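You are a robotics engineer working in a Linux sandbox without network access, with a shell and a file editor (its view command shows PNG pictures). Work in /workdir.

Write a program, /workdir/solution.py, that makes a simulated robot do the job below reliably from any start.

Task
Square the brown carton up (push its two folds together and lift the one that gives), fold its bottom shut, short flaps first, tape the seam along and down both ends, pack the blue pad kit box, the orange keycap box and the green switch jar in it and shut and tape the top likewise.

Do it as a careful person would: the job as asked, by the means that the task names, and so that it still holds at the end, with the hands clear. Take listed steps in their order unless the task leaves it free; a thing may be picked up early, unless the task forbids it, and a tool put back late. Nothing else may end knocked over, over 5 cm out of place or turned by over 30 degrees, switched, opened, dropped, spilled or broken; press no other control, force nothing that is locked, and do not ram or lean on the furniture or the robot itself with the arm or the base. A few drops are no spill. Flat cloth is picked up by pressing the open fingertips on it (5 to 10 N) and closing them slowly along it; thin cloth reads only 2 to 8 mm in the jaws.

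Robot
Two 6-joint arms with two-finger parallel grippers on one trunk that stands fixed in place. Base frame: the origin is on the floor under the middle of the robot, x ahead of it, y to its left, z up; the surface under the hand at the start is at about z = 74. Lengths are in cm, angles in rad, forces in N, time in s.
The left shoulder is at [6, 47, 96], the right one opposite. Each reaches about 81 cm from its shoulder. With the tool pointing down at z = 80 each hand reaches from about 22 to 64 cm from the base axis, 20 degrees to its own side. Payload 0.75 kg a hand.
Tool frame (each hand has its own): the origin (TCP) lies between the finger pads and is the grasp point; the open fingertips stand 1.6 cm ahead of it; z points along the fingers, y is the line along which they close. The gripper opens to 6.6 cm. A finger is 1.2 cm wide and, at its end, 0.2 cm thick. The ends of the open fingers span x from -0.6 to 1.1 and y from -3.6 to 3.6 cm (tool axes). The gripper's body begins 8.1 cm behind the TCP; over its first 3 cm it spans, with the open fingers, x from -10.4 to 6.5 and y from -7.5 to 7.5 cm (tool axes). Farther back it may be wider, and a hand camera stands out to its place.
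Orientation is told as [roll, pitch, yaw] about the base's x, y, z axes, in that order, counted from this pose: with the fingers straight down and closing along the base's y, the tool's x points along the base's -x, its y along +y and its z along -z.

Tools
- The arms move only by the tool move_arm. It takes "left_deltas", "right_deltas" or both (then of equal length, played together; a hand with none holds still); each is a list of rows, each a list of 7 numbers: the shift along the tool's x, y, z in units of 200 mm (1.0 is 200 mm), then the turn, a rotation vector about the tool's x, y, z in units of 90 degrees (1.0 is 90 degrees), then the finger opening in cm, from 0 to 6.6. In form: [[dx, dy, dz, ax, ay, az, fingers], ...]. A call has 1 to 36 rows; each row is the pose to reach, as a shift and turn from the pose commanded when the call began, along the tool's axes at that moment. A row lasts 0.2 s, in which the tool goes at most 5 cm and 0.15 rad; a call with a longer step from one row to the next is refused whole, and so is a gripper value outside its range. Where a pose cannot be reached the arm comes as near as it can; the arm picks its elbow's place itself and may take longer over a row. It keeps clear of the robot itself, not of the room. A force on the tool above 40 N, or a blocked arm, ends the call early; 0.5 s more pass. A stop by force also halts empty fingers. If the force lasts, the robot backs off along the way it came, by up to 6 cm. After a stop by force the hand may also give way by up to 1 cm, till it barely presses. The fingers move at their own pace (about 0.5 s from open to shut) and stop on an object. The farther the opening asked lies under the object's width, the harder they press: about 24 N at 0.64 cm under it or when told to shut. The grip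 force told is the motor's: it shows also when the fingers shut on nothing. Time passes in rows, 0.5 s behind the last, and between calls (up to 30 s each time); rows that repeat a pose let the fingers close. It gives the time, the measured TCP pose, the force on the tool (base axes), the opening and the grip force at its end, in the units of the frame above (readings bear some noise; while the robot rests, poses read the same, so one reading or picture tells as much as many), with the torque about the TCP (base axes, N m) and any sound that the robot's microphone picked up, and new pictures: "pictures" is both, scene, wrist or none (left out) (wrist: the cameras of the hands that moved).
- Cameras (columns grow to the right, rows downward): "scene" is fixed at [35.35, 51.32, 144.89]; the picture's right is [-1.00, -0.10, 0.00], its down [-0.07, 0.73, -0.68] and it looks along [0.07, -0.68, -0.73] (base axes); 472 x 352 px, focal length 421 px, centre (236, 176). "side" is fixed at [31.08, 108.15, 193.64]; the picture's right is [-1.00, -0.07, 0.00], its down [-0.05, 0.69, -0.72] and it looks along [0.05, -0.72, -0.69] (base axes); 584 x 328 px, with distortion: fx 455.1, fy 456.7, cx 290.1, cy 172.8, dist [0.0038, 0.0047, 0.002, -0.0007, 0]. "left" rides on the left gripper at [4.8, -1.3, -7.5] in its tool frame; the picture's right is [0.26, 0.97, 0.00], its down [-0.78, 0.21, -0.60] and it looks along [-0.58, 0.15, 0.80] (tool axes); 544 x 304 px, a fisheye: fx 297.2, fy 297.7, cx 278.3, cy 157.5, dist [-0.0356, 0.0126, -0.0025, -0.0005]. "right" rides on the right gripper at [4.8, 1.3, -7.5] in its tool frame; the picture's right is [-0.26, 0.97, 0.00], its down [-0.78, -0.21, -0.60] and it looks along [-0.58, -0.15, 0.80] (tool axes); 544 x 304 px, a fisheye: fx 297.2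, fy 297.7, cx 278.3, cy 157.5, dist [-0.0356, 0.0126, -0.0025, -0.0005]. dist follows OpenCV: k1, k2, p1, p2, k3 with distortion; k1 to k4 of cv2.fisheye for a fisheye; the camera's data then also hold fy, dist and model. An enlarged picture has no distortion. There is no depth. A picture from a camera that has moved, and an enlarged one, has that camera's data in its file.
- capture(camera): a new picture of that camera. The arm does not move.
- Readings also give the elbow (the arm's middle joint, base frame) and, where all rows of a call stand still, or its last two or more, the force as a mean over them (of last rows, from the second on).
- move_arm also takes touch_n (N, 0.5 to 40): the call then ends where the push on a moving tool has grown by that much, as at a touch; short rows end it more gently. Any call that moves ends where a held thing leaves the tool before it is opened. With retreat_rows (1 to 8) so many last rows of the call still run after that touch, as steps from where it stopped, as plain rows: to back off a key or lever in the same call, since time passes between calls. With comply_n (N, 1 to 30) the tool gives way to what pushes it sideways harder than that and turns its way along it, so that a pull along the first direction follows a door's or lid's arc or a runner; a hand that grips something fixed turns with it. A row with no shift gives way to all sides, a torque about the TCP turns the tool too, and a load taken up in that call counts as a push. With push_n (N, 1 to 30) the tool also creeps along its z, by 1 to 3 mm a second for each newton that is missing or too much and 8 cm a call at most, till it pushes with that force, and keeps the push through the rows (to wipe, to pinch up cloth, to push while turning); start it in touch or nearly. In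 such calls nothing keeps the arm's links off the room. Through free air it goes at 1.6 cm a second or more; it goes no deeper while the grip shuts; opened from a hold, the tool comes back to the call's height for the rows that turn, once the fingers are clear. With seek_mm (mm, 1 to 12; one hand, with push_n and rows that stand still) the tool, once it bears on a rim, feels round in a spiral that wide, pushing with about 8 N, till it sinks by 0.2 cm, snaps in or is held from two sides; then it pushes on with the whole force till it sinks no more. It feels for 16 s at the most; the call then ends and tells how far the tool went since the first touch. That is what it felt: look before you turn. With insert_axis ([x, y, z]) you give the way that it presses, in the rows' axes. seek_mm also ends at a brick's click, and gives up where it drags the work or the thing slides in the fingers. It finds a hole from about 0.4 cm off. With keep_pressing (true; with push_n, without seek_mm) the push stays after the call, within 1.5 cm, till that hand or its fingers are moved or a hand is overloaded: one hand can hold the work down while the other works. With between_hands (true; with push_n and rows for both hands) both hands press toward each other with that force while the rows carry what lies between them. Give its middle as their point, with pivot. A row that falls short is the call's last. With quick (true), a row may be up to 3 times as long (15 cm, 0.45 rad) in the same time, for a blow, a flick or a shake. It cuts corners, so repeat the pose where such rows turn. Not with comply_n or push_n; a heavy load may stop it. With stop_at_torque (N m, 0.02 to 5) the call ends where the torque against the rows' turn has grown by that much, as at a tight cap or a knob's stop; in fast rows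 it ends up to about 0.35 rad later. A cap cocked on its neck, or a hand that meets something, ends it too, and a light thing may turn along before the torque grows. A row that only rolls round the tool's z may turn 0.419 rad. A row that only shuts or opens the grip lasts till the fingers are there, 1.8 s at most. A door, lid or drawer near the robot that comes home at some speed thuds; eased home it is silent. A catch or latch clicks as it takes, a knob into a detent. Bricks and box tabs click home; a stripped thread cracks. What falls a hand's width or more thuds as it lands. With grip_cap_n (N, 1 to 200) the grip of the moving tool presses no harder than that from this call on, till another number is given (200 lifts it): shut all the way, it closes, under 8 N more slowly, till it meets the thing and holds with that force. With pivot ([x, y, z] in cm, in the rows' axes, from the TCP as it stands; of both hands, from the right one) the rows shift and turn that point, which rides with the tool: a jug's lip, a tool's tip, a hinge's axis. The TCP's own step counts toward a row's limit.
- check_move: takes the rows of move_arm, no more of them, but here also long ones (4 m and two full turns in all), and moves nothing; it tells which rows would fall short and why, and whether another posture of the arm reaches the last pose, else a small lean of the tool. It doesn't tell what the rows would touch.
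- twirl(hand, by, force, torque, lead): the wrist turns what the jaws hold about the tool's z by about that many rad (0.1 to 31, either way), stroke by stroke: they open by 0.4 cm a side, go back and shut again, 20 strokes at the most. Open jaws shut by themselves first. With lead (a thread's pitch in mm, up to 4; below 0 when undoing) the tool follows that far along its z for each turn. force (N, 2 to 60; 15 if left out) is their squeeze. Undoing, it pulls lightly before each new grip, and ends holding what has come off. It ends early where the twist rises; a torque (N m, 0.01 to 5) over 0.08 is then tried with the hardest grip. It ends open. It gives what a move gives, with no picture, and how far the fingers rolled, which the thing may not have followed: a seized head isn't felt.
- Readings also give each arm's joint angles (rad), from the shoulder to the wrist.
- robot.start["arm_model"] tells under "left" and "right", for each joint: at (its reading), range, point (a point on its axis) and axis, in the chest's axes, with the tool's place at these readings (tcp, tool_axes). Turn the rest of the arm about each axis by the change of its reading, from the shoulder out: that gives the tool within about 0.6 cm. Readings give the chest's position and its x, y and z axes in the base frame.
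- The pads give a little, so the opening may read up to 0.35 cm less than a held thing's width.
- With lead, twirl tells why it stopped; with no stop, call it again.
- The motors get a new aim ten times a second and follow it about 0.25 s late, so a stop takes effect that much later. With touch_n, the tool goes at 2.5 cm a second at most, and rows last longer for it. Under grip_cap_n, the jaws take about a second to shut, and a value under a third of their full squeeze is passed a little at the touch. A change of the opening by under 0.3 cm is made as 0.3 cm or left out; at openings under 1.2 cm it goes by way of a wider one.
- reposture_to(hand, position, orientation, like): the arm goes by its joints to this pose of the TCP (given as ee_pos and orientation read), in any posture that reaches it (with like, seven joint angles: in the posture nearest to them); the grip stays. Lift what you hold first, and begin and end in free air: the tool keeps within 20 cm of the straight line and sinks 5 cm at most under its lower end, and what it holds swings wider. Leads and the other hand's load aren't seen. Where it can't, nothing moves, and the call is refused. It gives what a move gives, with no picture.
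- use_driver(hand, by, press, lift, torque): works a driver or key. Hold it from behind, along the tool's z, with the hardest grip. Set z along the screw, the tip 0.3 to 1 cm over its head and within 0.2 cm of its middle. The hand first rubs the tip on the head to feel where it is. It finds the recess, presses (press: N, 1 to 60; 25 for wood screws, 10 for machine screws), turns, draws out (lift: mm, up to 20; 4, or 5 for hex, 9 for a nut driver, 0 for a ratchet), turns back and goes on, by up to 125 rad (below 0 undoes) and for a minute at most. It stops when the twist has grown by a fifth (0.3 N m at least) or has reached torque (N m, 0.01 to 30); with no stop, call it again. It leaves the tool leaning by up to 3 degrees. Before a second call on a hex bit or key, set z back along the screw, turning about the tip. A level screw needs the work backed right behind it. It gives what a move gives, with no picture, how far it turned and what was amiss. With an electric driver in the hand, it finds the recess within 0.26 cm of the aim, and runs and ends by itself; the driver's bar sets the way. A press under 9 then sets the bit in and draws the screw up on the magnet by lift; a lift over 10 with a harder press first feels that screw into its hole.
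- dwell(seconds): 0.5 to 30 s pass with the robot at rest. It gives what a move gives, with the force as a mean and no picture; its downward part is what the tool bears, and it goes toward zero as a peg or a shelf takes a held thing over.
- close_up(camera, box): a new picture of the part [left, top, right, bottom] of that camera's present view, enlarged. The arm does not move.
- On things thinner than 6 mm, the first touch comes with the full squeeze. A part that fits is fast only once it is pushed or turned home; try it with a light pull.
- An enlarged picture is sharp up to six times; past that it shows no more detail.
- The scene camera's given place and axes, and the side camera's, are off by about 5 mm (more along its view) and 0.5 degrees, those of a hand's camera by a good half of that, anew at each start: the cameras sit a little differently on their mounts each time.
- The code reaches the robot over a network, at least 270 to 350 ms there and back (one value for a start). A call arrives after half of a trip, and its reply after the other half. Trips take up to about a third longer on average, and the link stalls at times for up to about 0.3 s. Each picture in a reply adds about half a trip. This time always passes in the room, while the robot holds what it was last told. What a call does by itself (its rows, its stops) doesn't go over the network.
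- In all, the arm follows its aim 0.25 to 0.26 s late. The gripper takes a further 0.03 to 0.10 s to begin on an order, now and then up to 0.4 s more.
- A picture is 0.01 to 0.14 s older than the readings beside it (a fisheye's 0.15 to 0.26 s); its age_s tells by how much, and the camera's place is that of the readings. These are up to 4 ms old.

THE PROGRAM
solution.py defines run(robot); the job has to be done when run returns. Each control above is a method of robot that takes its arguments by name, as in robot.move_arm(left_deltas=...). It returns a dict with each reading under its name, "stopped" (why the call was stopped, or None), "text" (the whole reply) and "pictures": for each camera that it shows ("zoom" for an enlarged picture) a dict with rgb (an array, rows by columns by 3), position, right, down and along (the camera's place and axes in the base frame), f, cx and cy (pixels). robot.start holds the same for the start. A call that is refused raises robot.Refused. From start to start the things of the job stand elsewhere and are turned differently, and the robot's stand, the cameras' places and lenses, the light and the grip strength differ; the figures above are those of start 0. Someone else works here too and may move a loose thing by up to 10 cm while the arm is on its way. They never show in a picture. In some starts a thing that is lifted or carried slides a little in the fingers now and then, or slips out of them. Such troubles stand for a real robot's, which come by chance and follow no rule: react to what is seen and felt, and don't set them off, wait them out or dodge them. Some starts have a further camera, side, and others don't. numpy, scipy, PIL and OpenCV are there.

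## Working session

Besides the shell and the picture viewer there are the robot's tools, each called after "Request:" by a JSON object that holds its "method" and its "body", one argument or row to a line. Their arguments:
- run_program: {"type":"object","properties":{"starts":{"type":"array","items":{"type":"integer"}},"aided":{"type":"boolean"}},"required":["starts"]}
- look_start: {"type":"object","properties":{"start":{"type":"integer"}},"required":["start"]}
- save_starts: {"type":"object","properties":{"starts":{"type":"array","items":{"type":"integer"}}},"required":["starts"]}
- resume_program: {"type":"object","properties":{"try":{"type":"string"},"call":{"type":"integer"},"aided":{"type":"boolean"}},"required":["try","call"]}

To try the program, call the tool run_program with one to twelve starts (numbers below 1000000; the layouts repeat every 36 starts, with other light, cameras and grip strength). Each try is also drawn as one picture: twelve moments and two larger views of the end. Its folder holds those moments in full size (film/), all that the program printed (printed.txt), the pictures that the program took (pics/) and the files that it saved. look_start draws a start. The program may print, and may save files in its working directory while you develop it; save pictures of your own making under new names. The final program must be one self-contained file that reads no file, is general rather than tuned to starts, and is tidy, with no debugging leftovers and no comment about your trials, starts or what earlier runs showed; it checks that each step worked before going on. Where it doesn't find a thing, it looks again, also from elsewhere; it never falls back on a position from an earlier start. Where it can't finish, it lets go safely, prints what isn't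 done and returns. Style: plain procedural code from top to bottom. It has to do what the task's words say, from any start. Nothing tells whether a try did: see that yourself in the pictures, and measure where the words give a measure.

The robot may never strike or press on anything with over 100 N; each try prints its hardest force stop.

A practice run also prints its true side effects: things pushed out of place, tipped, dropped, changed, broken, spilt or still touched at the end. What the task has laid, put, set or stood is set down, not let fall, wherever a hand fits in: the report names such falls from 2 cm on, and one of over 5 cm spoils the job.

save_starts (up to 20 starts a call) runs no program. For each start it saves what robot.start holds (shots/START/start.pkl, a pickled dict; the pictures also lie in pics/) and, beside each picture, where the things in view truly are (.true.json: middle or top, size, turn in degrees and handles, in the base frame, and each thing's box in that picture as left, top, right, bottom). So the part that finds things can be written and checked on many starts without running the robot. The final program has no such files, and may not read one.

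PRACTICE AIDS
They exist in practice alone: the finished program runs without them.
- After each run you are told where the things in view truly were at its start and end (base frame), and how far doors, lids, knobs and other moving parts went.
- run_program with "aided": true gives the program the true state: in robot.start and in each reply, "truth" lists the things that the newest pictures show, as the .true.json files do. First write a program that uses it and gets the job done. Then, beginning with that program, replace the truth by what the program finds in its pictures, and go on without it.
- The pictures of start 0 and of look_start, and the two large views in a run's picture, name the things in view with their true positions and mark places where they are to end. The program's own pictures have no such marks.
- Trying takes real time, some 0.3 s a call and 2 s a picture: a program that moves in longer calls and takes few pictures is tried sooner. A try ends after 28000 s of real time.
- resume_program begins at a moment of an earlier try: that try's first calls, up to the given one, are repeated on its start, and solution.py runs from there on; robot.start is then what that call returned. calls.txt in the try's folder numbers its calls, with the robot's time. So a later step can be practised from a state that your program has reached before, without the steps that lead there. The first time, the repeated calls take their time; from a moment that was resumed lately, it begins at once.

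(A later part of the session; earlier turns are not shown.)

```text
Traceback (most recent call last):
  File "solution.py", line 1030, in run
    job()
    ~~~^^
  File "solution.py", line 1050, in job
    c, u = find_flat(c)
           ~~~~~~~~~^^^
  File "solution.py", line 384, in find_flat
    return find_tube(c)[:2]
           ~~~~~~~~~^^^
  File "solution.py", line 388, in find_tube
    dump('tube', look_at(c + vec(0, -5, 0), 3))
                 ~~~~~~~^^^^^^^^^^^^^^^^^^^^^^
  File "solution.py", line 458, in look_at
    go_clear(**{h: look_pose(h, eye + vec(0, 19 * SIDE[h], 0), at(c, TABLE + height)) for h in HANDS})
    ~~~~~~~~^^^^^^^^^^^^^^^^^^^^^^^^^^^^^^^^^^^^^^^^^^^^^^^^^^^^^^^^^^^^^^^^^^^^^^^^^^^^^^^^^^^^^^^^^^
  File "solution.py", line 254, in go_clear
    reposture(h, *goals[h])
    ~~~~~~~~~^^^^^^^^^^^^^^
  File "solution.py", line 210, in reposture
    S['reply'] = S['robot'].reposture_to(hand=hand, position=p.tolist(), like=np.insert(q, 2, 0).tolist(),
                 ~~~~~~~~~~~~~~~~~~~~~~~^^^^^^^^^^^^^^^^^^^^^^^^^^^^^^^^^^^^^^^^^^^^^^^^^^^^^^^^^^^^^^^^^^
  File "solution.py", line 308, in g
    r = f(**k)
Refused: it found no way there; nothing moved

start 103: the program crashed; ended at 241 s after 281 calls; force stops 0; side effects: none; picture: runs/060_start103/film.png
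truly, at the start (base frame, cm): brown carton middle [39.8, -22.2, 74.2], turned -86.0 degrees; blue pad kit box middle [25.6, 5.5, 75.9], turned 62.0 degrees; brown carton inside top [35.3, -22.5, 81.8], turned -86.0 degrees; orange keycap box middle [39.8, 4.9, 75.3], turned 64.0 degrees; green switch jar middle [50.4, 1.7, 76.2], turned -97.0 degrees; blue plug middle [38.2, 67.1, 74.4], turned -90.0 degrees; yellow plug middle [38.1, 71.8, 74.4], turned -90.0 degrees; number pad middle [49.8, 68.6, 76.1], turned -90.0 degrees; main keyboard half middle [49.8, 54.7, 76.1], turned -90.0 degrees; blue cable middle [27.6, 57.7, 74.2]; blue plug middle [38.1, 48.2, 74.4], turned -90.0 degrees; green plug middle [38.4, 43.5, 74.5], turned -90.0 degrees; brown carton back wall middle [40.9, -37.1, 75.1], turned to 178.0 degrees (shut 90.0, open 0.0); second keyboard half middle [49.8, 38.7, 76.1], turned -90.0 degrees; brown carton back bottom flap middle [32.0, -37.7, 75.1], turned to 0.0 degrees (shut 90.0, open 0.0); brown carton back top flap middle [49.7, -36.5, 75.1], turned to 0.0 degrees (shut 90.0, open 0.0)
truly, at the end (base frame, cm): brown carton middle [39.8, -22.2, 74.2], turned -86.0 degrees; blue pad kit box middle [24.1, -3.0, 75.9], turned 61.0 degrees; brown carton inside top [35.3, -22.5, 81.8], turned -86.0 degrees; orange keycap box middle [51.0, 19.3, 75.3], turned 135.0 degrees; green switch jar middle [42.3, 25.8, 76.3], turned -74.0 degrees; brown carton left bottom flap middle [31.1, -19.3, 74.8], turned to 0.0 degrees (shut 90.0, open 0.0); brown carton back bottom flap middle [32.0, -37.7, 75.1], turned to 0.0 degrees (shut 90.0, open 0.0); brown carton front bottom flap middle [30.9, -22.8, 74.2], turned to 0.0 degrees (shut 90.0, open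 0.0); brown carton left wall middle [39.5, -18.7, 74.8], turned to 2.0 degrees (shut 90.0, open 0.0); brown carton back wall middle [40.9, -37.1, 75.1], turned to 178.0 degrees (shut 90.0, open 0.0); red tape gun middle [40.6, -58.6, 76.9], turned -21.0 degrees; brown carton left top flap middle [48.0, -18.1, 74.8], turned to 0.0 degrees (shut 90.0, open 0.0); brown carton back top flap middle [49.7, -36.5, 75.1], turned to 0.0 degrees (shut 90.0, open 0.0); brown carton front top flap middle [48.6, -21.5, 74.2], turned to 0.0 degrees (shut 90.0, open 0.0)
truly, parts that move: brown carton back wall turns from 90 (shut) to 0 (open) degrees: 178 at the start, 178 to 178 on the way, 178 at the end; brown carton back bottom flap turns from 90 (shut) to 0 (open) degrees: 0 at the start, 0 to 0 on the way, 0 at the end; brown carton back top flap turns from 90 (shut) to 0 (open) degrees: 0 at the start, 0 to 0 on the way, 0 at the end; brown carton left wall turns from 90 (shut) to 0 (open) degrees: 2 at the start, 2 to 2 on the way, 2 at the end; brown carton front bottom flap turns from 90 (shut) to 0 (open) degrees: 0 at the start, 0 to 0 on the way, 0 at the end; brown carton left bottom flap turns from 90 (shut) to 0 (open) degrees: 0 at the start, 0 to 0 on the way, 0 at the end; brown carton left top flap turns from 90 (shut) to 0 (open) degrees: 0 at the start, 0 to 0 on the way, 0 at the end; brown carton front top flap turns from 90 (shut) to 0 (open) degrees: 0 at the start, 0 to 0 on the way, 0 at the end
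Traceback (most recent call last):
  File "solution.py", line 1030, in run
    job()
    ~~~^^
  File "solution.py", line 1050, in job
    c, u = find_flat(c)
           ~~~~~~~~~^^^
  File "solution.py", line 384, in find_flat
    return find_tube(c)[:2]
           ~~~~~~~~~^^^
  File "solution.py", line 388, in find_tube
    dump('tube', look_at(c + vec(0, -5, 0), 3))
                 ~~~~~~~^^^^^^^^^^^^^^^^^^^^^^
  File "solution.py", line 458, in look_at
    go_clear(**{h: look_pose(h, eye + vec(0, 19 * SIDE[h], 0), at(c, TABLE + height)) for h in HANDS})
    ~~~~~~~~^^^^^^^^^^^^^^^^^^^^^^^^^^^^^^^^^^^^^^^^^^^^^^^^^^^^^^^^^^^^^^^^^^^^^^^^^^^^^^^^^^^^^^^^^^
  File "solution.py", line 254, in go_clear
    reposture(h, *goals[h])
    ~~~~~~~~~^^^^^^^^^^^^^^
  File "solution.py", line 210, in reposture
    S['reply'] = S['robot'].reposture_to(hand=hand, position=p.tolist(), like=np.insert(q, 2, 0).tolist(),
                 ~~~~~~~~~~~~~~~~~~~~~~~^^^^^^^^^^^^^^^^^^^^^^^^^^^^^^^^^^^^^^^^^^^^^^^^^^^^^^^^^^^^^^^^^^
  File "solution.py", line 308, in g
    r = f(**k)
Refused: it found no way there; nothing moved

start 104: the program ran to its end; ended at 306 s after 301 calls; force stops 0; side effects: none; picture: runs/060_start104/film.png
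truly, at the start (base frame, cm): brown carton middle [37.3, -4.0, 74.2], turned -90.0 degrees; blue pad kit box middle [28.5, 14.5, 75.9], turned 125.0 degrees; brown carton inside top [32.8, -4.0, 81.8], turned -90.0 degrees; orange keycap box middle [40.9, 19.8, 75.3], turned 77.0 degrees; green switch jar middle [50.3, 19.0, 76.2], turned -90.0 degrees; brown carton left wall middle [37.3, -0.5, 74.8], turned to 2.0 degrees (shut 90.0, open 0.0); brown carton left top flap middle [45.8, -0.5, 74.8], turned to 0.0 degrees (shut 90.0, open 0.0); brown carton left bottom flap middle [28.8, -0.5, 74.8], turned to 0.0 degrees (shut 90.0, open 0.0); brown carton back bottom flap middle [28.4, -19.0, 75.1], turned to 0.0 degrees (shut 90.0, open 0.0); brown carton front bottom flap middle [28.4, -4.0, 74.2], turned to 0.0 degrees (shut 90.0, open 0.0); brown carton front top flap middle [46.2, -4.0, 74.2], turned to 0.0 degrees (shut 90.0, open 0.0); brown carton right bottom flap middle [28.8, -22.5, 74.4], turned to -0.0 degrees (shut 90.0, open 0.0); brown carton back wall middle [37.3, -19.0, 75.1], turned to 178.0 degrees (shut 90.0, open 0.0); brown carton right wall middle [37.3, -22.5, 74.4], turned to 2.0 degrees (shut 90.0, open 0.0); brown carton back top flap middle [46.2, -19.0, 75.1], turned to 0.0 degrees (shut 90.0, open 0.0); green plug middle [38.4, 48.5, 74.5], turned -90.0 degrees
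truly, at the end (base frame, cm): brown carton middle [52.2, -11.6, 83.9], turned -134.0 degrees; blue pad kit box middle [54.5, 27.2, 75.9], turned 179.0 degrees; brown carton inside top [44.3, -13.3, 87.6], turned -134.0 degrees; orange keycap box middle [40.6, 28.2, 75.3], turned -180.0 degrees; green switch jar middle [50.3, 19.0, 76.2], turned -90.0 degrees; brown carton left bottom flap middle [44.4, -7.4, 93.8], turned to 0.9 degrees (shut 90.0, open 0.0); brown carton back bottom flap middle [35.1, -16.3, 84.1], turned to -0.1 degrees (shut 90.0, open 0.0); brown carton left wall middle [50.5, -13.3, 93.8], turned to 61.3 degrees (shut 90.0, open 0.0); brown carton back wall middle [41.5, -22.6, 84.1], turned to 118.7 degrees (shut 90.0, open 0.0); brown carton front bottom flap middle [45.8, -5.4, 83.9], turned to 0.6 degrees (shut 90.0, open 0.0); brown carton left top flap middle [56.6, -19.2, 93.9], turned to -0.6 degrees (shut 90.0, open 0.0); brown carton back top flap middle [47.8, -28.8, 84.2], turned to -1.4 degrees (shut 90.0, open 0.0); brown carton right bottom flap middle [37.1, -14.9, 74.2], turned to 0.6 degrees (shut 90.0, open 0.0); brown carton front top flap middle [58.5, -17.9, 84.0], turned to 1.3 degrees (shut 90.0, open 0.0); brown carton right top flap middle [49.2, -26.8, 74.2], turned to 0.8 degrees (shut 90.0, open 0.0); red tape gun middle [39.5, -42.0, 76.9], turned -11.0 degrees
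truly, parts that move: brown carton left wall turns from 90 (shut) to 0 (open) degrees: 2 at the start, 2 to 134.9 on the way, 61.3 at the end; brown carton left top flap turns from 90 (shut) to 0 (open) degrees: 0 at the start, -0.6 to 0 on the way, -0.6 at the end; brown carton left bottom flap turns from 90 (shut) to 0 (open) degrees: 0 at the start, 0 to 4.6 on the way, 0.9 at the end; brown carton back bottom flap turns from 90 (shut) to 0 (open) degrees: 0 at the start, -8.7 to 3.8 on the way, -0.1 at the end; brown carton front bottom flap turns from 90 (shut) to 0 (open) degrees: 0 at the start, -0.1 to 0.8 on the way, 0.6 at the end; brown carton front top flap turns from 90 (shut) to 0 (open) degrees: 0 at the start, 0 to 2 on the way, 1.3 at the end; brown carton right bottom flap turns from 90 (shut) to 0 (open) degrees: -0 at the start, -0 to 0.6 on the way, 0.6 at the end; brown carton back wall turns from 90 (shut) to 0 (open) degrees: 178 at the start, 45.1 to 178 on the way, 118.7 at the end

start 105: the program crashed; ended at 196 s after 234 calls; force stops 0; side effects: none; picture: runs/060_start105/film.png
truly, at the start (base frame, cm): brown carton middle [33.3, -21.9, 74.2], turned -76.0 degrees; blue pad kit box middle [29.8, 1.4, 75.9], turned -56.0 degrees; brown carton inside top [29.0, -23.0, 81.8], turned -76.0 degrees; orange keycap box middle [41.6, 10.8, 75.3], turned -94.0 degrees; green switch jar middle [50.8, 4.1, 76.2], turned -76.0 degrees; brown carton back wall middle [37.0, -36.4, 75.1], turned to 178.0 degrees (shut 90.0, open 0.0); brown carton back bottom flap middle [28.3, -38.6, 75.1], turned to 0.0 degrees (shut 90.0, open 0.0); brown carton back top flap middle [45.6, -34.2, 75.1], turned to 0.0 degrees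 (shut 90.0, open 0.0); brown carton left wall middle [32.4, -18.5, 74.8], turned to 2.0 degrees (shut 90.0, open 0.0); brown carton left top flap middle [40.7, -16.4, 74.8], turned to 0.0 degrees (shut 90.0, open 0.0); brown carton front bottom flap middle [24.7, -24.0, 74.2], turned to 0.0 degrees (shut 90.0, open 0.0); brown carton left bottom flap middle [24.2, -20.5, 74.8], turned to 0.0 degrees (shut 90.0, open 0.0); brown carton front top flap middle [41.9, -19.7, 74.2], turned to 0.0 degrees (shut 90.0, open 0.0); red tape gun middle [43.3, -58.6, 76.9], turned -9.0 degrees; leaflet middle [68.4, -23.3, 87.3], turned -75.0 degrees
truly, at the end (base frame, cm): brown carton middle [33.3, -21.9, 74.2], turned -76.0 degrees; blue pad kit box middle [27.7, 22.6, 75.9], turned -2.0 degrees; brown carton inside top [29.0, -23.0, 81.8], turned -76.0 degrees; orange keycap box middle [47.1, 21.7, 75.3], turned -46.0 degrees; green switch jar middle [54.1, 24.7, 76.3], turned -46.0 degrees; brown carton left bottom flap middle [24.2, -20.5, 74.8], turned to 0.0 degrees (shut 90.0, open 0.0); brown carton back bottom flap middle [28.3, -38.6, 75.1], turned to 0.0 degrees (shut 90.0, open 0.0); brown carton front bottom flap middle [24.7, -24.0, 74.2], turned to 0.0 degrees (shut 90.0, open 0.0); brown carton left wall middle [32.4, -18.5, 74.8], turned to 2.0 degrees (shut 90.0, open 0.0); brown carton back wall middle [37.0, -36.4, 75.1], turned to 178.0 degrees (shut 90.0, open 0.0); brown carton left top flap middle [40.7, -16.4, 74.8], turned to 0.0 degrees (shut 90.0, open 0.0); brown carton front top flap middle [41.9, -19.7, 74.2], turned to 0.0 degrees (shut 90.0, open 0.0); brown carton back top flap middle [45.6, -34.2, 75.1], turned to 0.0 degrees (shut 90.0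, open 0.0)
truly, parts that move: brown carton back wall turns from 90 (shut) to 0 (open) degrees: 178 at the start, 178 to 178 on the way, 178 at the end; brown carton back bottom flap turns from 90 (shut) to 0 (open) degrees: 0 at the start, 0 to 0 on the way, 0 at the end; brown carton back top flap turns from 90 (shut) to 0 (open) degrees: 0 at the start, 0 to 0 on the way, 0 at the end; brown carton left wall turns from 90 (shut) to 0 (open) degrees: 2 at the start, 2 to 2 on the way, 2 at the end; brown carton left top flap turns from 90 (shut) to 0 (open) degrees: 0 at the start, 0 to 0 on the way, 0 at the end; brown carton front bottom flap turns from 90 (shut) to 0 (open) degrees: 0 at the start, 0 to 0 on the way, 0 at the end; brown carton left bottom flap turns from 90 (shut) to 0 (open) degrees: 0 at the start, 0 to 0 on the way, 0 at the end; brown carton front top flap turns from 90 (shut) to 0 (open) degrees: 0 at the start, 0 to 0 on the way, 0 at the end
Traceback (most recent call last):
  File "solution.py", line 1030, in run
    job()
    ~~~^^
  File "solution.py", line 1050, in job
    c, u = find_flat(c)
           ~~~~~~~~~^^^
  File "solution.py", line 384, in find_flat
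    return find_tube(c)[:2]
           ~~~~~~~~~^^^
  File "solution.py", line 388, in find_tube
    dump('tube', look_at(c + vec(0, -5, 0), 3))
                 ~~~~~~~^^^^^^^^^^^^^^^^^^^^^^
  File "solution.py", line 458, in look_at
    go_clear(**{h: look_pose(h, eye + vec(0, 19 * SIDE[h], 0), at(c, TABLE + height)) for h in HANDS})
    ~~~~~~~~^^^^^^^^^^^^^^^^^^^^^^^^^^^^^^^^^^^^^^^^^^^^^^^^^^^^^^^^^^^^^^^^^^^^^^^^^^^^^^^^^^^^^^^^^^
  File "solution.py", line 254, in go_clear
    reposture(h, *goals[h])
    ~~~~~~~~~^^^^^^^^^^^^^^
  File "solution.py", line 210, in reposture
    S['reply'] = S['robot'].reposture_to(hand=hand, position=p.tolist(), like=np.insert(q, 2, 0).tolist(),
                 ~~~~~~~~~~~~~~~~~~~~~~~^^^^^^^^^^^^^^^^^^^^^^^^^^^^^^^^^^^^^^^^^^^^^^^^^^^^^^^^^^^^^^^^^^
  File "solution.py", line 308, in g
    r = f(**k)
Refused: it found no way there; nothing moved

start 106: the program crashed; ended at 200 s after 233 calls; force stops 0; side effects: none; picture: runs/060_start106/film.png
truly, at the start (base frame, cm): brown carton middle [40.7, -17.4, 74.2], turned -64.0 degrees; blue pad kit box middle [35.0, 14.8, 75.9], turned 9.0 degrees; brown carton inside top [36.7, -19.4, 81.8], turned -64.0 degrees; orange keycap box middle [47.6, 8.6, 75.3], turned 83.0 degrees; green switch jar middle [57.0, 9.4, 76.2], turned -94.0 degrees; brown carton left bottom flap middle [31.6, -18.0, 74.8], turned to 0.0 degrees (shut 90.0, open 0.0); brown carton front bottom flap middle [32.7, -21.3, 74.2], turned to 0.0 degrees (shut 90.0, open 0.0); brown carton left wall middle [39.2, -14.3, 74.8], turned to 2.0 degrees (shut 90.0, open 0.0); brown carton left top flap middle [46.9, -10.6, 74.8], turned to 0.0 degrees (shut 90.0, open 0.0); brown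 carton back bottom flap middle [39.2, -34.8, 75.1], turned to 0.0 degrees (shut 90.0, open 0.0); brown carton back wall middle [47.2, -30.9, 75.1], turned to 178.0 degrees (shut 90.0, open 0.0); brown carton front top flap middle [48.7, -13.6, 74.2], turned to 0.0 degrees (shut 90.0, open 0.0); brown carton right bottom flap middle [41.1, -37.8, 74.4], turned to -0.0 degrees (shut 90.0, open 0.0); brown carton right wall middle [48.8, -34.1, 74.4], turned to 2.0 degrees (shut 90.0, open 0.0); brown carton back top flap middle [55.2, -27.1, 75.1], turned to 0.0 degrees (shut 90.0, open 0.0); green plug middle [43.4, 38.5, 74.5], turned -90.0 degrees
truly, at the end (base frame, cm): brown carton middle [40.7, -17.4, 74.2], turned -64.0 degrees; blue pad kit box middle [35.1, 26.0, 75.9], turned 0.0 degrees; brown carton inside top [36.7, -19.4, 81.8], turned -64.0 degrees; orange keycap box middle [49.1, 20.7, 75.3], turned 90.0 degrees; green switch jar middle [57.6, 26.7, 76.3], turned -90.0 degrees; brown carton back bottom flap middle [39.2, -34.8, 75.1], turned to 0.0 degrees (shut 90.0, open 0.0); brown carton left bottom flap middle [31.6, -18.0, 74.8], turned to 0.0 degrees (shut 90.0, open 0.0); brown carton right bottom flap middle [41.1, -37.8, 74.4], turned to -0.0 degrees (shut 90.0, open 0.0); brown carton left wall middle [39.2, -14.3, 74.8], turned to 2.0 degrees (shut 90.0, open 0.0); brown carton front bottom flap middle [32.7, -21.3, 74.2], turned to 0.0 degrees (shut 90.0, open 0.0); brown carton back wall middle [47.2, -30.9, 75.1], turned to 178.0 degrees (shut 90.0, open 0.0); red tape gun middle [43.6, -51.1, 76.9], turned -24.0 degrees; brown carton left top flap middle [46.9, -10.6, 74.8], turned to 0.0 degrees (shut 90.0, open 0.0); brown carton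 right wall middle [48.8, -34.1, 74.4], turned to 2.0 degrees (shut 90.0, open 0.0); brown carton front top flap middle [48.7, -13.6, 74.2], turned to 0.0 degrees (shut 90.0, open 0.0)
truly, parts that move: brown carton left bottom flap turns from 90 (shut) to 0 (open) degrees: 0 at the start, 0 to 0 on the way, 0 at the end; brown carton front bottom flap turns from 90 (shut) to 0 (open) degrees: 0 at the start, 0 to 0 on the way, 0 at the end; brown carton left wall turns from 90 (shut) to 0 (open) degrees: 2 at the start, 2 to 2 on the way, 2 at the end; brown carton left top flap turns from 90 (shut) to 0 (open) degrees: 0 at the start, 0 to 0 on the way, 0 at the end; brown carton back bottom flap turns from 90 (shut) to 0 (open) degrees: 0 at the start, 0 to 0 on the way, 0 at the end; brown carton back wall turns from 90 (shut) to 0 (open) degrees: 178 at the start, 178 to 178 on the way, 178 at the end; brown carton front top flap turns from 90 (shut) to 0 (open) degrees: 0 at the start, 0 to 0 on the way, 0 at the end; brown carton right bottom flap turns from 90 (shut) to 0 (open) degrees: -0 at the start, -0 to -0 on the way, -0 at the end
Traceback (most recent call last):
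  File "solution.py", line 1030, in run
    job()
    ~~~^^
  File "solution.py", line 1050, in job
    c, u = find_flat(c)
           ~~~~~~~~~^^^
  File "solution.py", line 384, in find_flat
    return find_tube(c)[:2]
           ~~~~~~~~~^^^
  File "solution.py", line 388, in find_tube
    dump('tube', look_at(c + vec(0, -5, 0), 3))
                 ~~~~~~~^^^^^^^^^^^^^^^^^^^^^^
  File "solution.py", line 458, in look_at
    go_clear(**{h: look_pose(h, eye + vec(0, 19 * SIDE[h], 0), at(c, TABLE + height)) for h in HANDS})
    ~~~~~~~~^^^^^^^^^^^^^^^^^^^^^^^^^^^^^^^^^^^^^^^^^^^^^^^^^^^^^^^^^^^^^^^^^^^^^^^^^^^^^^^^^^^^^^^^^^
  File "solution.py", line 254, in go_clear
    reposture(h, *goals[h])
    ~~~~~~~~~^^^^^^^^^^^^^^
  File "solution.py", line 210, in reposture
    S['reply'] = S['robot'].reposture_to(hand=hand, position=p.tolist(), like=np.insert(q, 2, 0).tolist(),
                 ~~~~~~~~~~~~~~~~~~~~~~~^^^^^^^^^^^^^^^^^^^^^^^^^^^^^^^^^^^^^^^^^^^^^^^^^^^^^^^^^^^^^^^^^^
  File "solution.py", line 308, in g
    r = f(**k)
Refused: it found no way there; nothing moved

start 107: the program crashed; ended at 202 s after 237 calls; force stops 0; side effects: none; picture: runs/060_start107/film.png
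truly, at the start (base frame, cm): brown carton middle [45.1, -16.6, 74.2], turned -119.0 degrees; blue pad kit box middle [33.1, 13.4, 75.9], turned 6.0 degrees; brown carton inside top [41.2, -14.4, 81.8], turned -119.0 degrees; orange keycap box middle [45.0, 3.6, 75.3], turned -90.0 degrees; green switch jar middle [55.7, 4.2, 76.2], turned -84.0 degrees; brown carton back bottom flap middle [30.0, -25.3, 75.1], turned to 0.0 degrees (shut 90.0, open 0.0); brown carton back wall middle [37.8, -29.7, 75.1], turned to 178.0 degrees (shut 90.0, open 0.0); brown carton front bottom flap middle [37.3, -12.3, 74.2], turned to 0.0 degrees (shut 90.0, open 0.0); brown carton left bottom flap middle [39.4, -9.4, 74.8], turned to 0.0 degrees (shut 90.0, open 0.0); brown carton right wall middle [36.0, -32.8, 74.4], turned to 2.0 degrees (shut 90.0, open 0.0); brown carton left wall middle [46.8, -13.5, 74.8], turned to 2.0 degrees (shut 90.0, open 0.0); brown carton back top flap middle [45.5, -34.0, 75.1], turned to 0.0 degrees (shut 90.0, open 0.0); brown carton front top flap middle [52.8, -20.9, 74.2], turned to 0.0 degrees (shut 90.0, open 0.0); brown carton left top flap middle [54.2, -17.7, 74.8], turned to 0.0 degrees (shut 90.0, open 0.0); leaflet middle [71.5, -20.3, 87.3], turned -90.0 degrees; green plug middle [43.4, 33.5, 74.5], turned -90.0 degrees
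truly, at the end (base frame, cm): brown carton middle [45.1, -16.6, 74.2], turned -119.0 degrees; blue pad kit box middle [33.2, 24.5, 75.9], turned 0.0 degrees; brown carton inside top [41.2, -14.4, 81.8], turned -119.0 degrees; orange keycap box middle [50.9, 19.2, 75.3], turned -45.0 degrees; green switch jar middle [55.2, 26.1, 76.3], turned -75.0 degrees; brown carton right wall middle [36.0, -32.8, 74.4], turned to 2.0 degrees (shut 90.0, open 0.0); brown carton back wall middle [37.8, -29.7, 75.1], turned to 178.0 degrees (shut 90.0, open 0.0); brown carton back bottom flap middle [30.0, -25.3, 75.1], turned to 0.0 degrees (shut 90.0, open 0.0); brown carton left bottom flap middle [39.4, -9.4, 74.8], turned to 0.0 degrees (shut 90.0, open 0.0); brown carton front bottom flap middle [37.3, -12.3, 74.2], turned to 0.0 degrees (shut 90.0, open 0.0); brown carton back top flap middle [45.5, -34.0, 75.1], turned to 0.0 degrees (shut 90.0, open 0.0); brown carton left wall middle [46.8, -13.5, 74.8], turned to 2.0 degrees (shut 90.0, open 0.0); brown carton front top flap middle [52.8, -20.9, 74.2], turned to 0.0 degrees (shut 90.0, open 0.0); red tape gun middle [50.0, -57.5, 76.9], turned -14.0 degrees; brown carton left top flap middle [54.2, -17.7, 74.8], turned to 0.0 degrees (shut 90.0, open 0.0)
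truly, parts that move: brown carton back bottom flap turns from 90 (shut) to 0 (open) degrees: 0 at the start, 0 to 0 on the way, 0 at the end; brown carton back wall turns from 90 (shut) to 0 (open) degrees: 178 at the start, 178 to 178 on the way, 178 at the end; brown carton front bottom flap turns from 90 (shut) to 0 (open) degrees: 0 at the start, 0 to 0 on the way, 0 at the end; brown carton left bottom flap turns from 90 (shut) to 0 (open) degrees: 0 at the start, 0 to 0 on the way, 0 at the end; brown carton right wall turns from 90 (shut) to 0 (open) degrees: 2 at the start, 2 to 2 on the way, 2 at the end; brown carton left wall turns from 90 (shut) to 0 (open) degrees: 2 at the start, 2 to 2 on the way, 2 at the end; brown carton back top flap turns from 90 (shut) to 0 (open) degrees: 0 at the start, 0 to 0 on the way, 0 at the end; brown carton front top flap turns from 90 (shut) to 0 (open) degrees: 0 at the start, 0 to 0 on the way, 0 at the end
Traceback (most recent call last):
  File "solution.py", line 1030, in run
    job()
    ~~~^^
  File "solution.py", line 1050, in job
    c, u = find_flat(c)
           ~~~~~~~~~^^^
  File "solution.py", line 384, in find_flat
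    return find_tube(c)[:2]
           ~~~~~~~~~^^^
  File "solution.py", line 388, in find_tube
    dump('tube', look_at(c + vec(0, -5, 0), 3))
                 ~~~~~~~^^^^^^^^^^^^^^^^^^^^^^
  File "solution.py", line 458, in look_at
    go_clear(**{h: look_pose(h, eye + vec(0, 19 * SIDE[h], 0), at(c, TABLE + height)) for h in HANDS})
    ~~~~~~~~^^^^^^^^^^^^^^^^^^^^^^^^^^^^^^^^^^^^^^^^^^^^^^^^^^^^^^^^^^^^^^^^^^^^^^^^^^^^^^^^^^^^^^^^^^
  File "solution.py", line 254, in go_clear
    reposture(h, *goals[h])
    ~~~~~~~~~^^^^^^^^^^^^^^
  File "solution.py", line 210, in reposture
    S['reply'] = S['robot'].reposture_to(hand=hand, position=p.tolist(), like=np.insert(q, 2, 0).tolist(),
                 ~~~~~~~~~~~~~~~~~~~~~~~^^^^^^^^^^^^^^^^^^^^^^^^^^^^^^^^^^^^^^^^^^^^^^^^^^^^^^^^^^^^^^^^^^
  File "solution.py", line 308, in g
    r = f(**k)
Refused: it found no way there; nothing moved

start 108: the program ran to its end; ended at 393 s after 393 calls; force stops 0; side effects: none; picture: runs/060_start108/film.png
truly, at the start (base frame, cm): brown carton middle [39.6, -15.0, 74.2], turned -97.0 degrees; blue pad kit box middle [33.4, 8.4, 75.9], turned 163.0 degrees; brown carton inside top [35.2, -14.4, 81.8], turned -97.0 degrees; orange keycap box middle [45.7, 14.4, 75.3], turned -87.0 degrees; green switch jar middle [53.6, 9.1, 76.2], turned -69.0 degrees; brown carton left bottom flap middle [31.6, -10.4, 74.8], turned to 0.0 degrees (shut 90.0, open 0.0); brown carton front bottom flap middle [30.8, -13.9, 74.2], turned to 0.0 degrees (shut 90.0, open 0.0); brown carton left wall middle [40.0, -11.5, 74.8], turned to 2.0 degrees (shut 90.0, open 0.0); brown carton back bottom flap middle [28.9, -28.7, 75.1], turned to 0.0 degrees (shut 90.0,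 open 0.0); brown carton back wall middle [37.7, -29.8, 75.1], turned to 178.0 degrees (shut 90.0, open 0.0); brown carton right bottom flap middle [28.9, -32.3, 74.4], turned to -0.0 degrees (shut 90.0, open 0.0); brown carton left top flap middle [48.5, -12.5, 74.8], turned to 0.0 degrees (shut 90.0, open 0.0); brown carton front top flap middle [48.4, -16.1, 74.2], turned to 0.0 degrees (shut 90.0, open 0.0); brown carton back top flap middle [46.5, -31.0, 75.1], turned to 0.0 degrees (shut 90.0, open 0.0); green plug middle [43.4, 38.5, 74.5], turned -90.0 degrees; green cable middle [33.8, 43.5, 74.3]
truly, at the end (base frame, cm): brown carton middle [30.0, -0.4, 86.6], turned -173.0 degrees; blue pad kit box middle [33.4, 25.3, 75.9], turned -180.0 degrees; brown carton inside top [30.9, -8.0, 91.1], turned -173.0 degrees; orange keycap box middle [49.4, 20.8, 75.3], turned -90.0 degrees; green switch jar middle [57.8, 26.5, 76.3], turned -60.0 degrees; brown carton right bottom flap middle [19.4, -9.4, 95.1], turned to -3.8 degrees (shut 90.0, open 0.0); brown carton back bottom flap middle [31.5, -15.8, 95.5], turned to -1.1 degrees (shut 90.0, open 0.0); brown carton front bottom flap middle [30.0, -0.4, 95.5], turned to -0.6 degrees (shut 90.0, open 0.0); brown carton right wall middle [19.6, -9.4, 86.6], turned to 88.5 degrees (shut 90.0, open 0.0); brown carton back wall middle [31.5, -15.7, 86.6], turned to 91.5 degrees (shut 90.0, open 0.0); brown carton left bottom flap middle [41.9, -6.7, 95.1], turned to -1.0 degrees (shut 90.0, open 0.0); brown carton right top flap middle [19.6, -9.4, 78.2], turned to 0.0 degrees (shut 90.0, open 0.0); brown carton front top flap middle [30.0, -0.5, 77.8], turned to 1.0 degrees (shut 90.0, open 0.0); brown carton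 back top flap middle [31.5, -15.6, 77.8], turned to 1.2 degrees (shut 90.0, open 0.0); brown carton left wall middle [41.8, -6.7, 86.6], turned to 88.5 degrees (shut 90.0, open 0.0); brown carton left top flap middle [41.8, -6.7, 78.2], turned to -0.0 degrees (shut 90.0, open 0.0)
truly, parts that move: brown carton left bottom flap turns from 90 (shut) to 0 (open) degrees: 0 at the start, -13.2 to 1.5 on the way, -1 at the end; brown carton front bottom flap turns from 90 (shut) to 0 (open) degrees: 0 at the start, -0.8 to 0.1 on the way, -0.6 at the end; brown carton left wall turns from 90 (shut) to 0 (open) degrees: 2 at the start, 2 to 134.2 on the way, 88.5 at the end; brown carton back bottom flap turns from 90 (shut) to 0 (open) degrees: 0 at the start, -6.1 to 0 on the way, -1.1 at the end; brown carton back wall turns from 90 (shut) to 0 (open) degrees: 178 at the start, 45.8 to 178 on the way, 91.5 at the end; brown carton right bottom flap turns from 90 (shut) to 0 (open) degrees: -0 at the start, -11.8 to 1.7 on the way, -3.8 at the end; brown carton left top flap turns from 90 (shut) to 0 (open) degrees: 0 at the start, 0 to 0 on the way, -0 at the end; brown carton front top flap turns from 90 (shut) to 0 (open) degrees: 0 at the start, 0 to 1.8 on the way, 1 at the end

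start 109: the program ran to its end; ended at 426 s after 426 calls; force stops 0; side effects: none; picture: runs/060_start109/film.png
truly, at the start (base frame, cm): brown carton middle [46.6, -10.5, 74.2], turned -107.0 degrees; blue pad kit box middle [38.6, 10.1, 75.9], turned 55.0 degrees; brown carton inside top [42.4, -9.1, 81.8], turned -107.0 degrees; orange keycap box middle [48.8, 17.7, 75.3], turned -93.0 degrees; green switch jar middle [59.0, 9.5, 76.2], turned -95.0 degrees; brown carton back bottom flap middle [33.7, -22.1, 75.1], turned to 0.0 degrees (shut 90.0, open 0.0); brown carton back wall middle [42.2, -24.8, 75.1], turned to 178.0 degrees (shut 90.0, open 0.0); brown carton right bottom flap middle [33.0, -25.6, 74.4], turned to -0.0 degrees (shut 90.0, open 0.0); brown carton right wall middle [41.1, -28.1, 74.4], turned to 2.0 degrees (shut 90.0, open 0.0); brown carton front bottom flap middle [38.2, -7.8, 74.2], turned to 0.0 degrees (shut 90.0, open 0.0); brown carton back top flap middle [50.7, -27.4, 75.1], turned to 0.0 degrees (shut 90.0, open 0.0); brown carton left bottom flap middle [39.6, -4.6, 74.8], turned to 0.0 degrees (shut 90.0, open 0.0); brown carton left wall middle [47.7, -7.1, 74.8], turned to 2.0 degrees (shut 90.0, open 0.0); brown carton right top flap middle [49.2, -30.7, 74.4], turned to -0.0 degrees (shut 90.0, open 0.0); brown carton front top flap middle [55.1, -13.1, 74.2], turned to 0.0 degrees (shut 90.0, open 0.0); brown carton left top flap middle [55.8, -9.6, 74.8], turned to 0.0 degrees (shut 90.0, open 0.0)
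truly, at the end (base frame, cm): brown carton middle [41.1, 2.9, 86.6], turned 173.0 degrees; blue pad kit box middle [37.5, 25.5, 75.9], turned -179.0 degrees; brown carton inside top [40.1, -4.7, 91.1], turned 173.0 degrees; orange keycap box middle [53.3, 19.2, 76.4], turned 1.0 degrees; green switch jar middle [55.5, 27.9, 76.3], turned -91.0 degrees; brown carton right bottom flap middle [30.8, -3.7, 94.2], turned to 40.6 degrees (shut 90.0, open 0.0); brown carton back bottom flap middle [37.8, -12.5, 95.5], turned to -4.6 degrees (shut 90.0, open 0.0); brown carton front bottom flap middle [41.1, 3.2, 95.5], turned to -4.9 degrees (shut 90.0, open 0.0); brown carton right wall middle [28.4, -3.2, 86.6], turned to 85.1 degrees (shut 90.0, open 0.0); brown carton back wall middle [37.9, -12.1, 86.6], turned to 94.9 degrees (shut 90.0, open 0.0); brown carton left bottom flap middle [48.2, -5.6, 94.3], turned to 39.6 degrees (shut 90.0, open 0.0); brown carton right top flap middle [28.4, -3.2, 78.2], turned to 0.0 degrees (shut 90.0, open 0.0); brown carton back top flap middle [37.9, -12.1, 77.8], turned to 0.4 degrees (shut 90.0, open 0.0); brown carton front top flap middle [41.1, 2.8, 77.8], turned to 1.4 degrees (shut 90.0, open 0.0); brown carton left wall middle [50.6, -6.1, 86.6], turned to 85.1 degrees (shut 90.0, open 0.0); brown carton left top flap middle [50.6, -6.1, 78.2], turned to 0.0 degrees (shut 90.0, open 0.0)
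truly, parts that move: brown carton back bottom flap turns from 90 (shut) to 0 (open) degrees: 0 at the start, -17.1 to 0.1 on the way, -4.6 at the end; brown carton back wall turns from 90 (shut) to 0 (open) degrees: 178 at the start, 46.9 to 178 on the way, 94.9 at the end; brown carton right bottom flap turns from 90 (shut) to 0 (open) degrees: -0 at the start, -0 to 70.1 on the way, 40.6 at the end; brown carton right wall turns from 90 (shut) to 0 (open) degrees: 2 at the start, 2 to 133.1 on the way, 85.1 at the end; brown carton front bottom flap turns from 90 (shut) to 0 (open) degrees: 0 at the start, -18.2 to 0.1 on the way, -4.9 at the end; brown carton back top flap turns from 90 (shut) to 0 (open) degrees: 0 at the start, -7.1 to 0.4 on the way, 0.4 at the end; brown carton left bottom flap turns from 90 (shut) to 0 (open) degrees: 0 at the start, 0 to 71.4 on the way, 39.6 at the end; brown carton left wall turns from 90 (shut) to 0 (open) degrees: 2 at the start, 2 to 133.1 on the way, 85.1 at the end

start 110: the program crashed; ended at 189 s after 236 calls; force stops 0; side effects: none; picture: runs/060_start110/film.png
truly, at the start (base frame, cm): brown carton middle [37.3, -19.0, 74.2], turned -90.0 degrees; blue pad kit box middle [27.0, 1.2, 75.9], turned -17.0 degrees; brown carton inside top [32.8, -19.0, 81.8], turned -90.0 degrees; orange keycap box middle [38.9, 9.5, 75.3], turned -95.0 degrees; green switch jar middle [50.3, 4.0, 76.2], turned -90.0 degrees; brown carton back top flap middle [46.2, -34.0, 75.1], turned to 0.0 degrees (shut 90.0, open 0.0); brown carton right top flap middle [45.8, -37.5, 74.4], turned to -0.0 degrees (shut 90.0, open 0.0); brown carton back wall middle [37.3, -34.0, 75.1], turned to 178.0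 degrees (shut 90.0, open 0.0); brown carton right wall middle [37.3, -37.5, 74.4], turned to 2.0 degrees (shut 90.0, open 0.0); brown carton left wall middle [37.3, -15.5, 74.8], turned to 2.0 degrees (shut 90.0, open 0.0); red tape gun middle [39.3, -57.0, 76.9], turned -10.0 degrees; brown carton back bottom flap middle [28.4, -34.0, 75.1], turned to 0.0 degrees (shut 90.0, open 0.0); brown carton right bottom flap middle [28.8, -37.5, 74.4], turned to -0.0 degrees (shut 90.0, open 0.0); brown carton left bottom flap middle [28.8, -15.5, 74.8], turned to 0.0 degrees (shut 90.0, open 0.0); brown carton left top flap middle [45.8, -15.5, 74.8], turned to 0.0 degrees (shut 90.0, open 0.0); leaflet middle [68.3, -25.0, 87.3], turned -90.0 degrees
truly, at the end (base frame, cm): blue pad kit box middle [27.1, 23.2, 75.9], turned 2.0 degrees; brown carton inside top [32.8, -19.0, 81.8], turned -90.0 degrees; orange keycap box middle [47.5, 21.8, 75.3], turned -45.0 degrees; green switch jar middle [55.7, 28.6, 76.3], turned -58.0 degrees; brown carton back bottom flap middle [28.4, -34.0, 75.1], turned to 0.0 degrees (shut 90.0, open 0.0); brown carton right bottom flap middle [28.8, -37.5, 74.4], turned to -0.0 degrees (shut 90.0, open 0.0); brown carton left bottom flap middle [28.8, -15.5, 74.8], turned to 0.0 degrees (shut 90.0, open 0.0); brown carton front bottom flap middle [28.4, -19.0, 74.2], turned to 0.0 degrees (shut 90.0, open 0.0); brown carton back wall middle [37.3, -34.0, 75.1], turned to 178.0 degrees (shut 90.0, open 0.0); brown carton right wall middle [37.3, -37.5, 74.4], turned to 2.0 degrees (shut 90.0, open 0.0); brown carton left wall middle [37.3, -15.5, 74.8], turned to 2.0 degrees (shut 90.0, open 0.0); red tape gun middle [39.3, -57.0, 76.9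], turned -10.0 degrees; brown carton right top flap middle [45.8, -37.5, 74.4], turned to -0.0 degrees (shut 90.0, open 0.0); brown carton back top flap middle [46.2, -34.0, 75.1], turned to 0.0 degrees (shut 90.0, open 0.0); brown carton left top flap middle [45.8, -15.5, 74.8], turned to 0.0 degrees (shut 90.0, open 0.0); brown carton front top flap middle [46.2, -19.0, 74.2], turned to 0.0 degrees (shut 90.0, open 0.0)
truly, parts that move: brown carton back top flap turns from 90 (shut) to 0 (open) degrees: 0 at the start, 0 to 0 on the way, 0 at the end; brown carton right top flap turns from 90 (shut) to 0 (open) degrees: -0 at the start, -0 to -0 on the way, -0 at the end; brown carton back wall turns from 90 (shut) to 0 (open) degrees: 178 at the start, 178 to 178 on the way, 178 at the end; brown carton right wall turns from 90 (shut) to 0 (open) degrees: 2 at the start, 2 to 2 on the way, 2 at the end; brown carton left wall turns from 90 (shut) to 0 (open) degrees: 2 at the start, 2 to 2 on the way, 2 at the end; brown carton back bottom flap turns from 90 (shut) to 0 (open) degrees: 0 at the start, 0 to 0 on the way, 0 at the end; brown carton right bottom flap turns from 90 (shut) to 0 (open) degrees: -0 at the start, -0 to -0 on the way, -0 at the end; brown carton left bottom flap turns from 90 (shut) to 0 (open) degrees: 0 at the start, 0 to 0 on the way, 0 at the end
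Traceback (most recent call last):
  File "solution.py", line 1030, in run
    job()
    ~~~^^
  File "solution.py", line 1050, in job
    c, u = find_flat(c)
           ~~~~~~~~~^^^
  File "solution.py", line 384, in find_flat
    return find_tube(c)[:2]
           ~~~~~~~~~^^^
  File "solution.py", line 388, in find_tube
    dump('tube', look_at(c + vec(0, -5, 0), 3))
                 ~~~~~~~^^^^^^^^^^^^^^^^^^^^^^
  File "solution.py", line 458, in look_at
    go_clear(**{h: look_pose(h, eye + vec(0, 19 * SIDE[h], 0), at(c, TABLE + height)) for h in HANDS})
    ~~~~~~~~^^^^^^^^^^^^^^^^^^^^^^^^^^^^^^^^^^^^^^^^^^^^^^^^^^^^^^^^^^^^^^^^^^^^^^^^^^^^^^^^^^^^^^^^^^
  File "solution.py", line 254, in go_clear
    reposture(h, *goals[h])
    ~~~~~~~~~^^^^^^^^^^^^^^
  File "solution.py", line 210, in reposture
    S['reply'] = S['robot'].reposture_to(hand=hand, position=p.tolist(), like=np.insert(q, 2, 0).tolist(),
                 ~~~~~~~~~~~~~~~~~~~~~~~^^^^^^^^^^^^^^^^^^^^^^^^^^^^^^^^^^^^^^^^^^^^^^^^^^^^^^^^^^^^^^^^^^
  File "solution.py", line 308, in g
    r = f(**k)
Refused: it found no way there; nothing moved

start 127: the program ran to its end; ended at 396 s after 382 calls; force stops 0; side effects: none; picture: runs/060_start127/film.png
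truly, at the start (base frame, cm): brown carton middle [48.2, -4.4, 74.2], turned -87.0 degrees; blue pad kit box middle [47.5, 16.2, 75.9], turned 89.0 degrees; brown carton inside top [43.8, -4.7, 81.8], turned -87.0 degrees; orange keycap box middle [57.3, 15.6, 75.3], turned 97.0 degrees; green switch jar middle [66.1, 15.2, 76.2], turned -113.0 degrees; brown carton front bottom flap middle [39.4, -4.9, 74.2], turned to 0.0 degrees (shut 90.0, open 0.0); brown carton left bottom flap middle [39.5, -1.4, 74.8], turned to 0.0 degrees (shut 90.0, open 0.0); brown carton back bottom flap middle [40.2, -19.9, 75.1], turned to 0.0 degrees (shut 90.0, open 0.0); brown carton left wall middle [48.0, -0.9, 74.8], turned to 2.0 degrees (shut 90.0, open 0.0); brown carton back wall middle [49.1, -19.4, 75.1], turned to 178.0 degrees (shut 90.0, open 0.0); brown carton left top flap middle [56.5, -0.4, 74.8], turned to 0.0 degrees (shut 90.0, open 0.0); green cable middle [43.8, 53.5, 74.3]; brown carton front top flap middle [57.1, -3.9, 74.2], turned to 0.0 degrees (shut 90.0, open 0.0); brown carton back top flap middle [57.9, -18.9, 75.1], turned to 0.0 degrees (shut 90.0, open 0.0)
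truly, at the end (base frame, cm): brown carton middle [46.0, 6.9, 74.2], turned -104.0 degrees; blue pad kit box middle [44.4, 26.0, 75.9], turned 171.0 degrees; orange keycap box middle [56.0, 28.9, 75.3], turned 110.0 degrees; green switch jar middle [61.2, 21.9, 76.3], turned -117.0 degrees; brown carton right bottom flap middle [35.1, -1.7, 81.9], turned to -0.0 degrees (shut 90.0, open 0.0); brown carton right wall middle [43.3, -3.8, 81.9], turned to 90.8 degrees (shut 90.0, open 0.0); brown carton back bottom flap middle [37.5, 9.4, 89.6], turned to -1.3 degrees (shut 90.0, open 0.0); brown carton back wall middle [46.1, 7.2, 89.5], turned to 89.2 degrees (shut 90.0, open 0.0); brown carton right top flap middle [51.6, -5.9, 81.9], turned to -0.0 degrees (shut 90.0, open 0.0); brown carton back top flap middle [54.7, 5.0, 89.5], turned to 0.0 degrees (shut 90.0, open 0.0); brown carton left bottom flap middle [40.5, 19.9, 81.9], turned to 1.3 degrees (shut 90.0, open 0.0); brown carton left wall middle [48.8, 17.9, 81.9], turned to 90.8 degrees (shut 90.0, open 0.0); brown carton front bottom flap middle [37.4, 9.1, 74.2], turned to 0.3 degrees (shut 90.0, open 0.0); brown carton front top flap middle [54.6, 4.8, 74.2], turned to 0.0 degrees (shut 90.0, open 0.0); brown carton left top flap middle [57.0, 15.7, 81.9], turned to 1.3 degrees (shut 90.0, open 0.0)
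truly, parts that move: brown carton front bottom flap turns from 90 (shut) to 0 (open) degrees: 0 at the start, -0.1 to 0.3 on the way, 0.3 at the end; brown carton left bottom flap turns from 90 (shut) to 0 (open) degrees: 0 at the start, 0 to 4 on the way, 1.3 at the end; brown carton back bottom flap turns from 90 (shut) to 0 (open) degrees: 0 at the start, -1.3 to 0 on the way, -1.3 at the end; brown carton left wall turns from 90 (shut) to 0 (open) degrees: 2 at the start, 2 to 135 on the way, 90.8 at the end; brown carton back wall turns from 90 (shut) to 0 (open) degrees: 178 at the start, 45 to 178 on the way, 89.2 at the end; brown carton left top flap turns from 90 (shut) to 0 (open) degrees: 0 at the start, 0 to 2 on the way, 1.3 at the end; brown carton front top flap turns from 90 (shut) to 0 (open) degrees: 0 at the start, 0 to 0 on the way, 0 at the end; brown carton back top flap turns from 90 (shut) to 0 (open) degrees: 0 at the start, 0 to 0 on the way, 0 at the end
```

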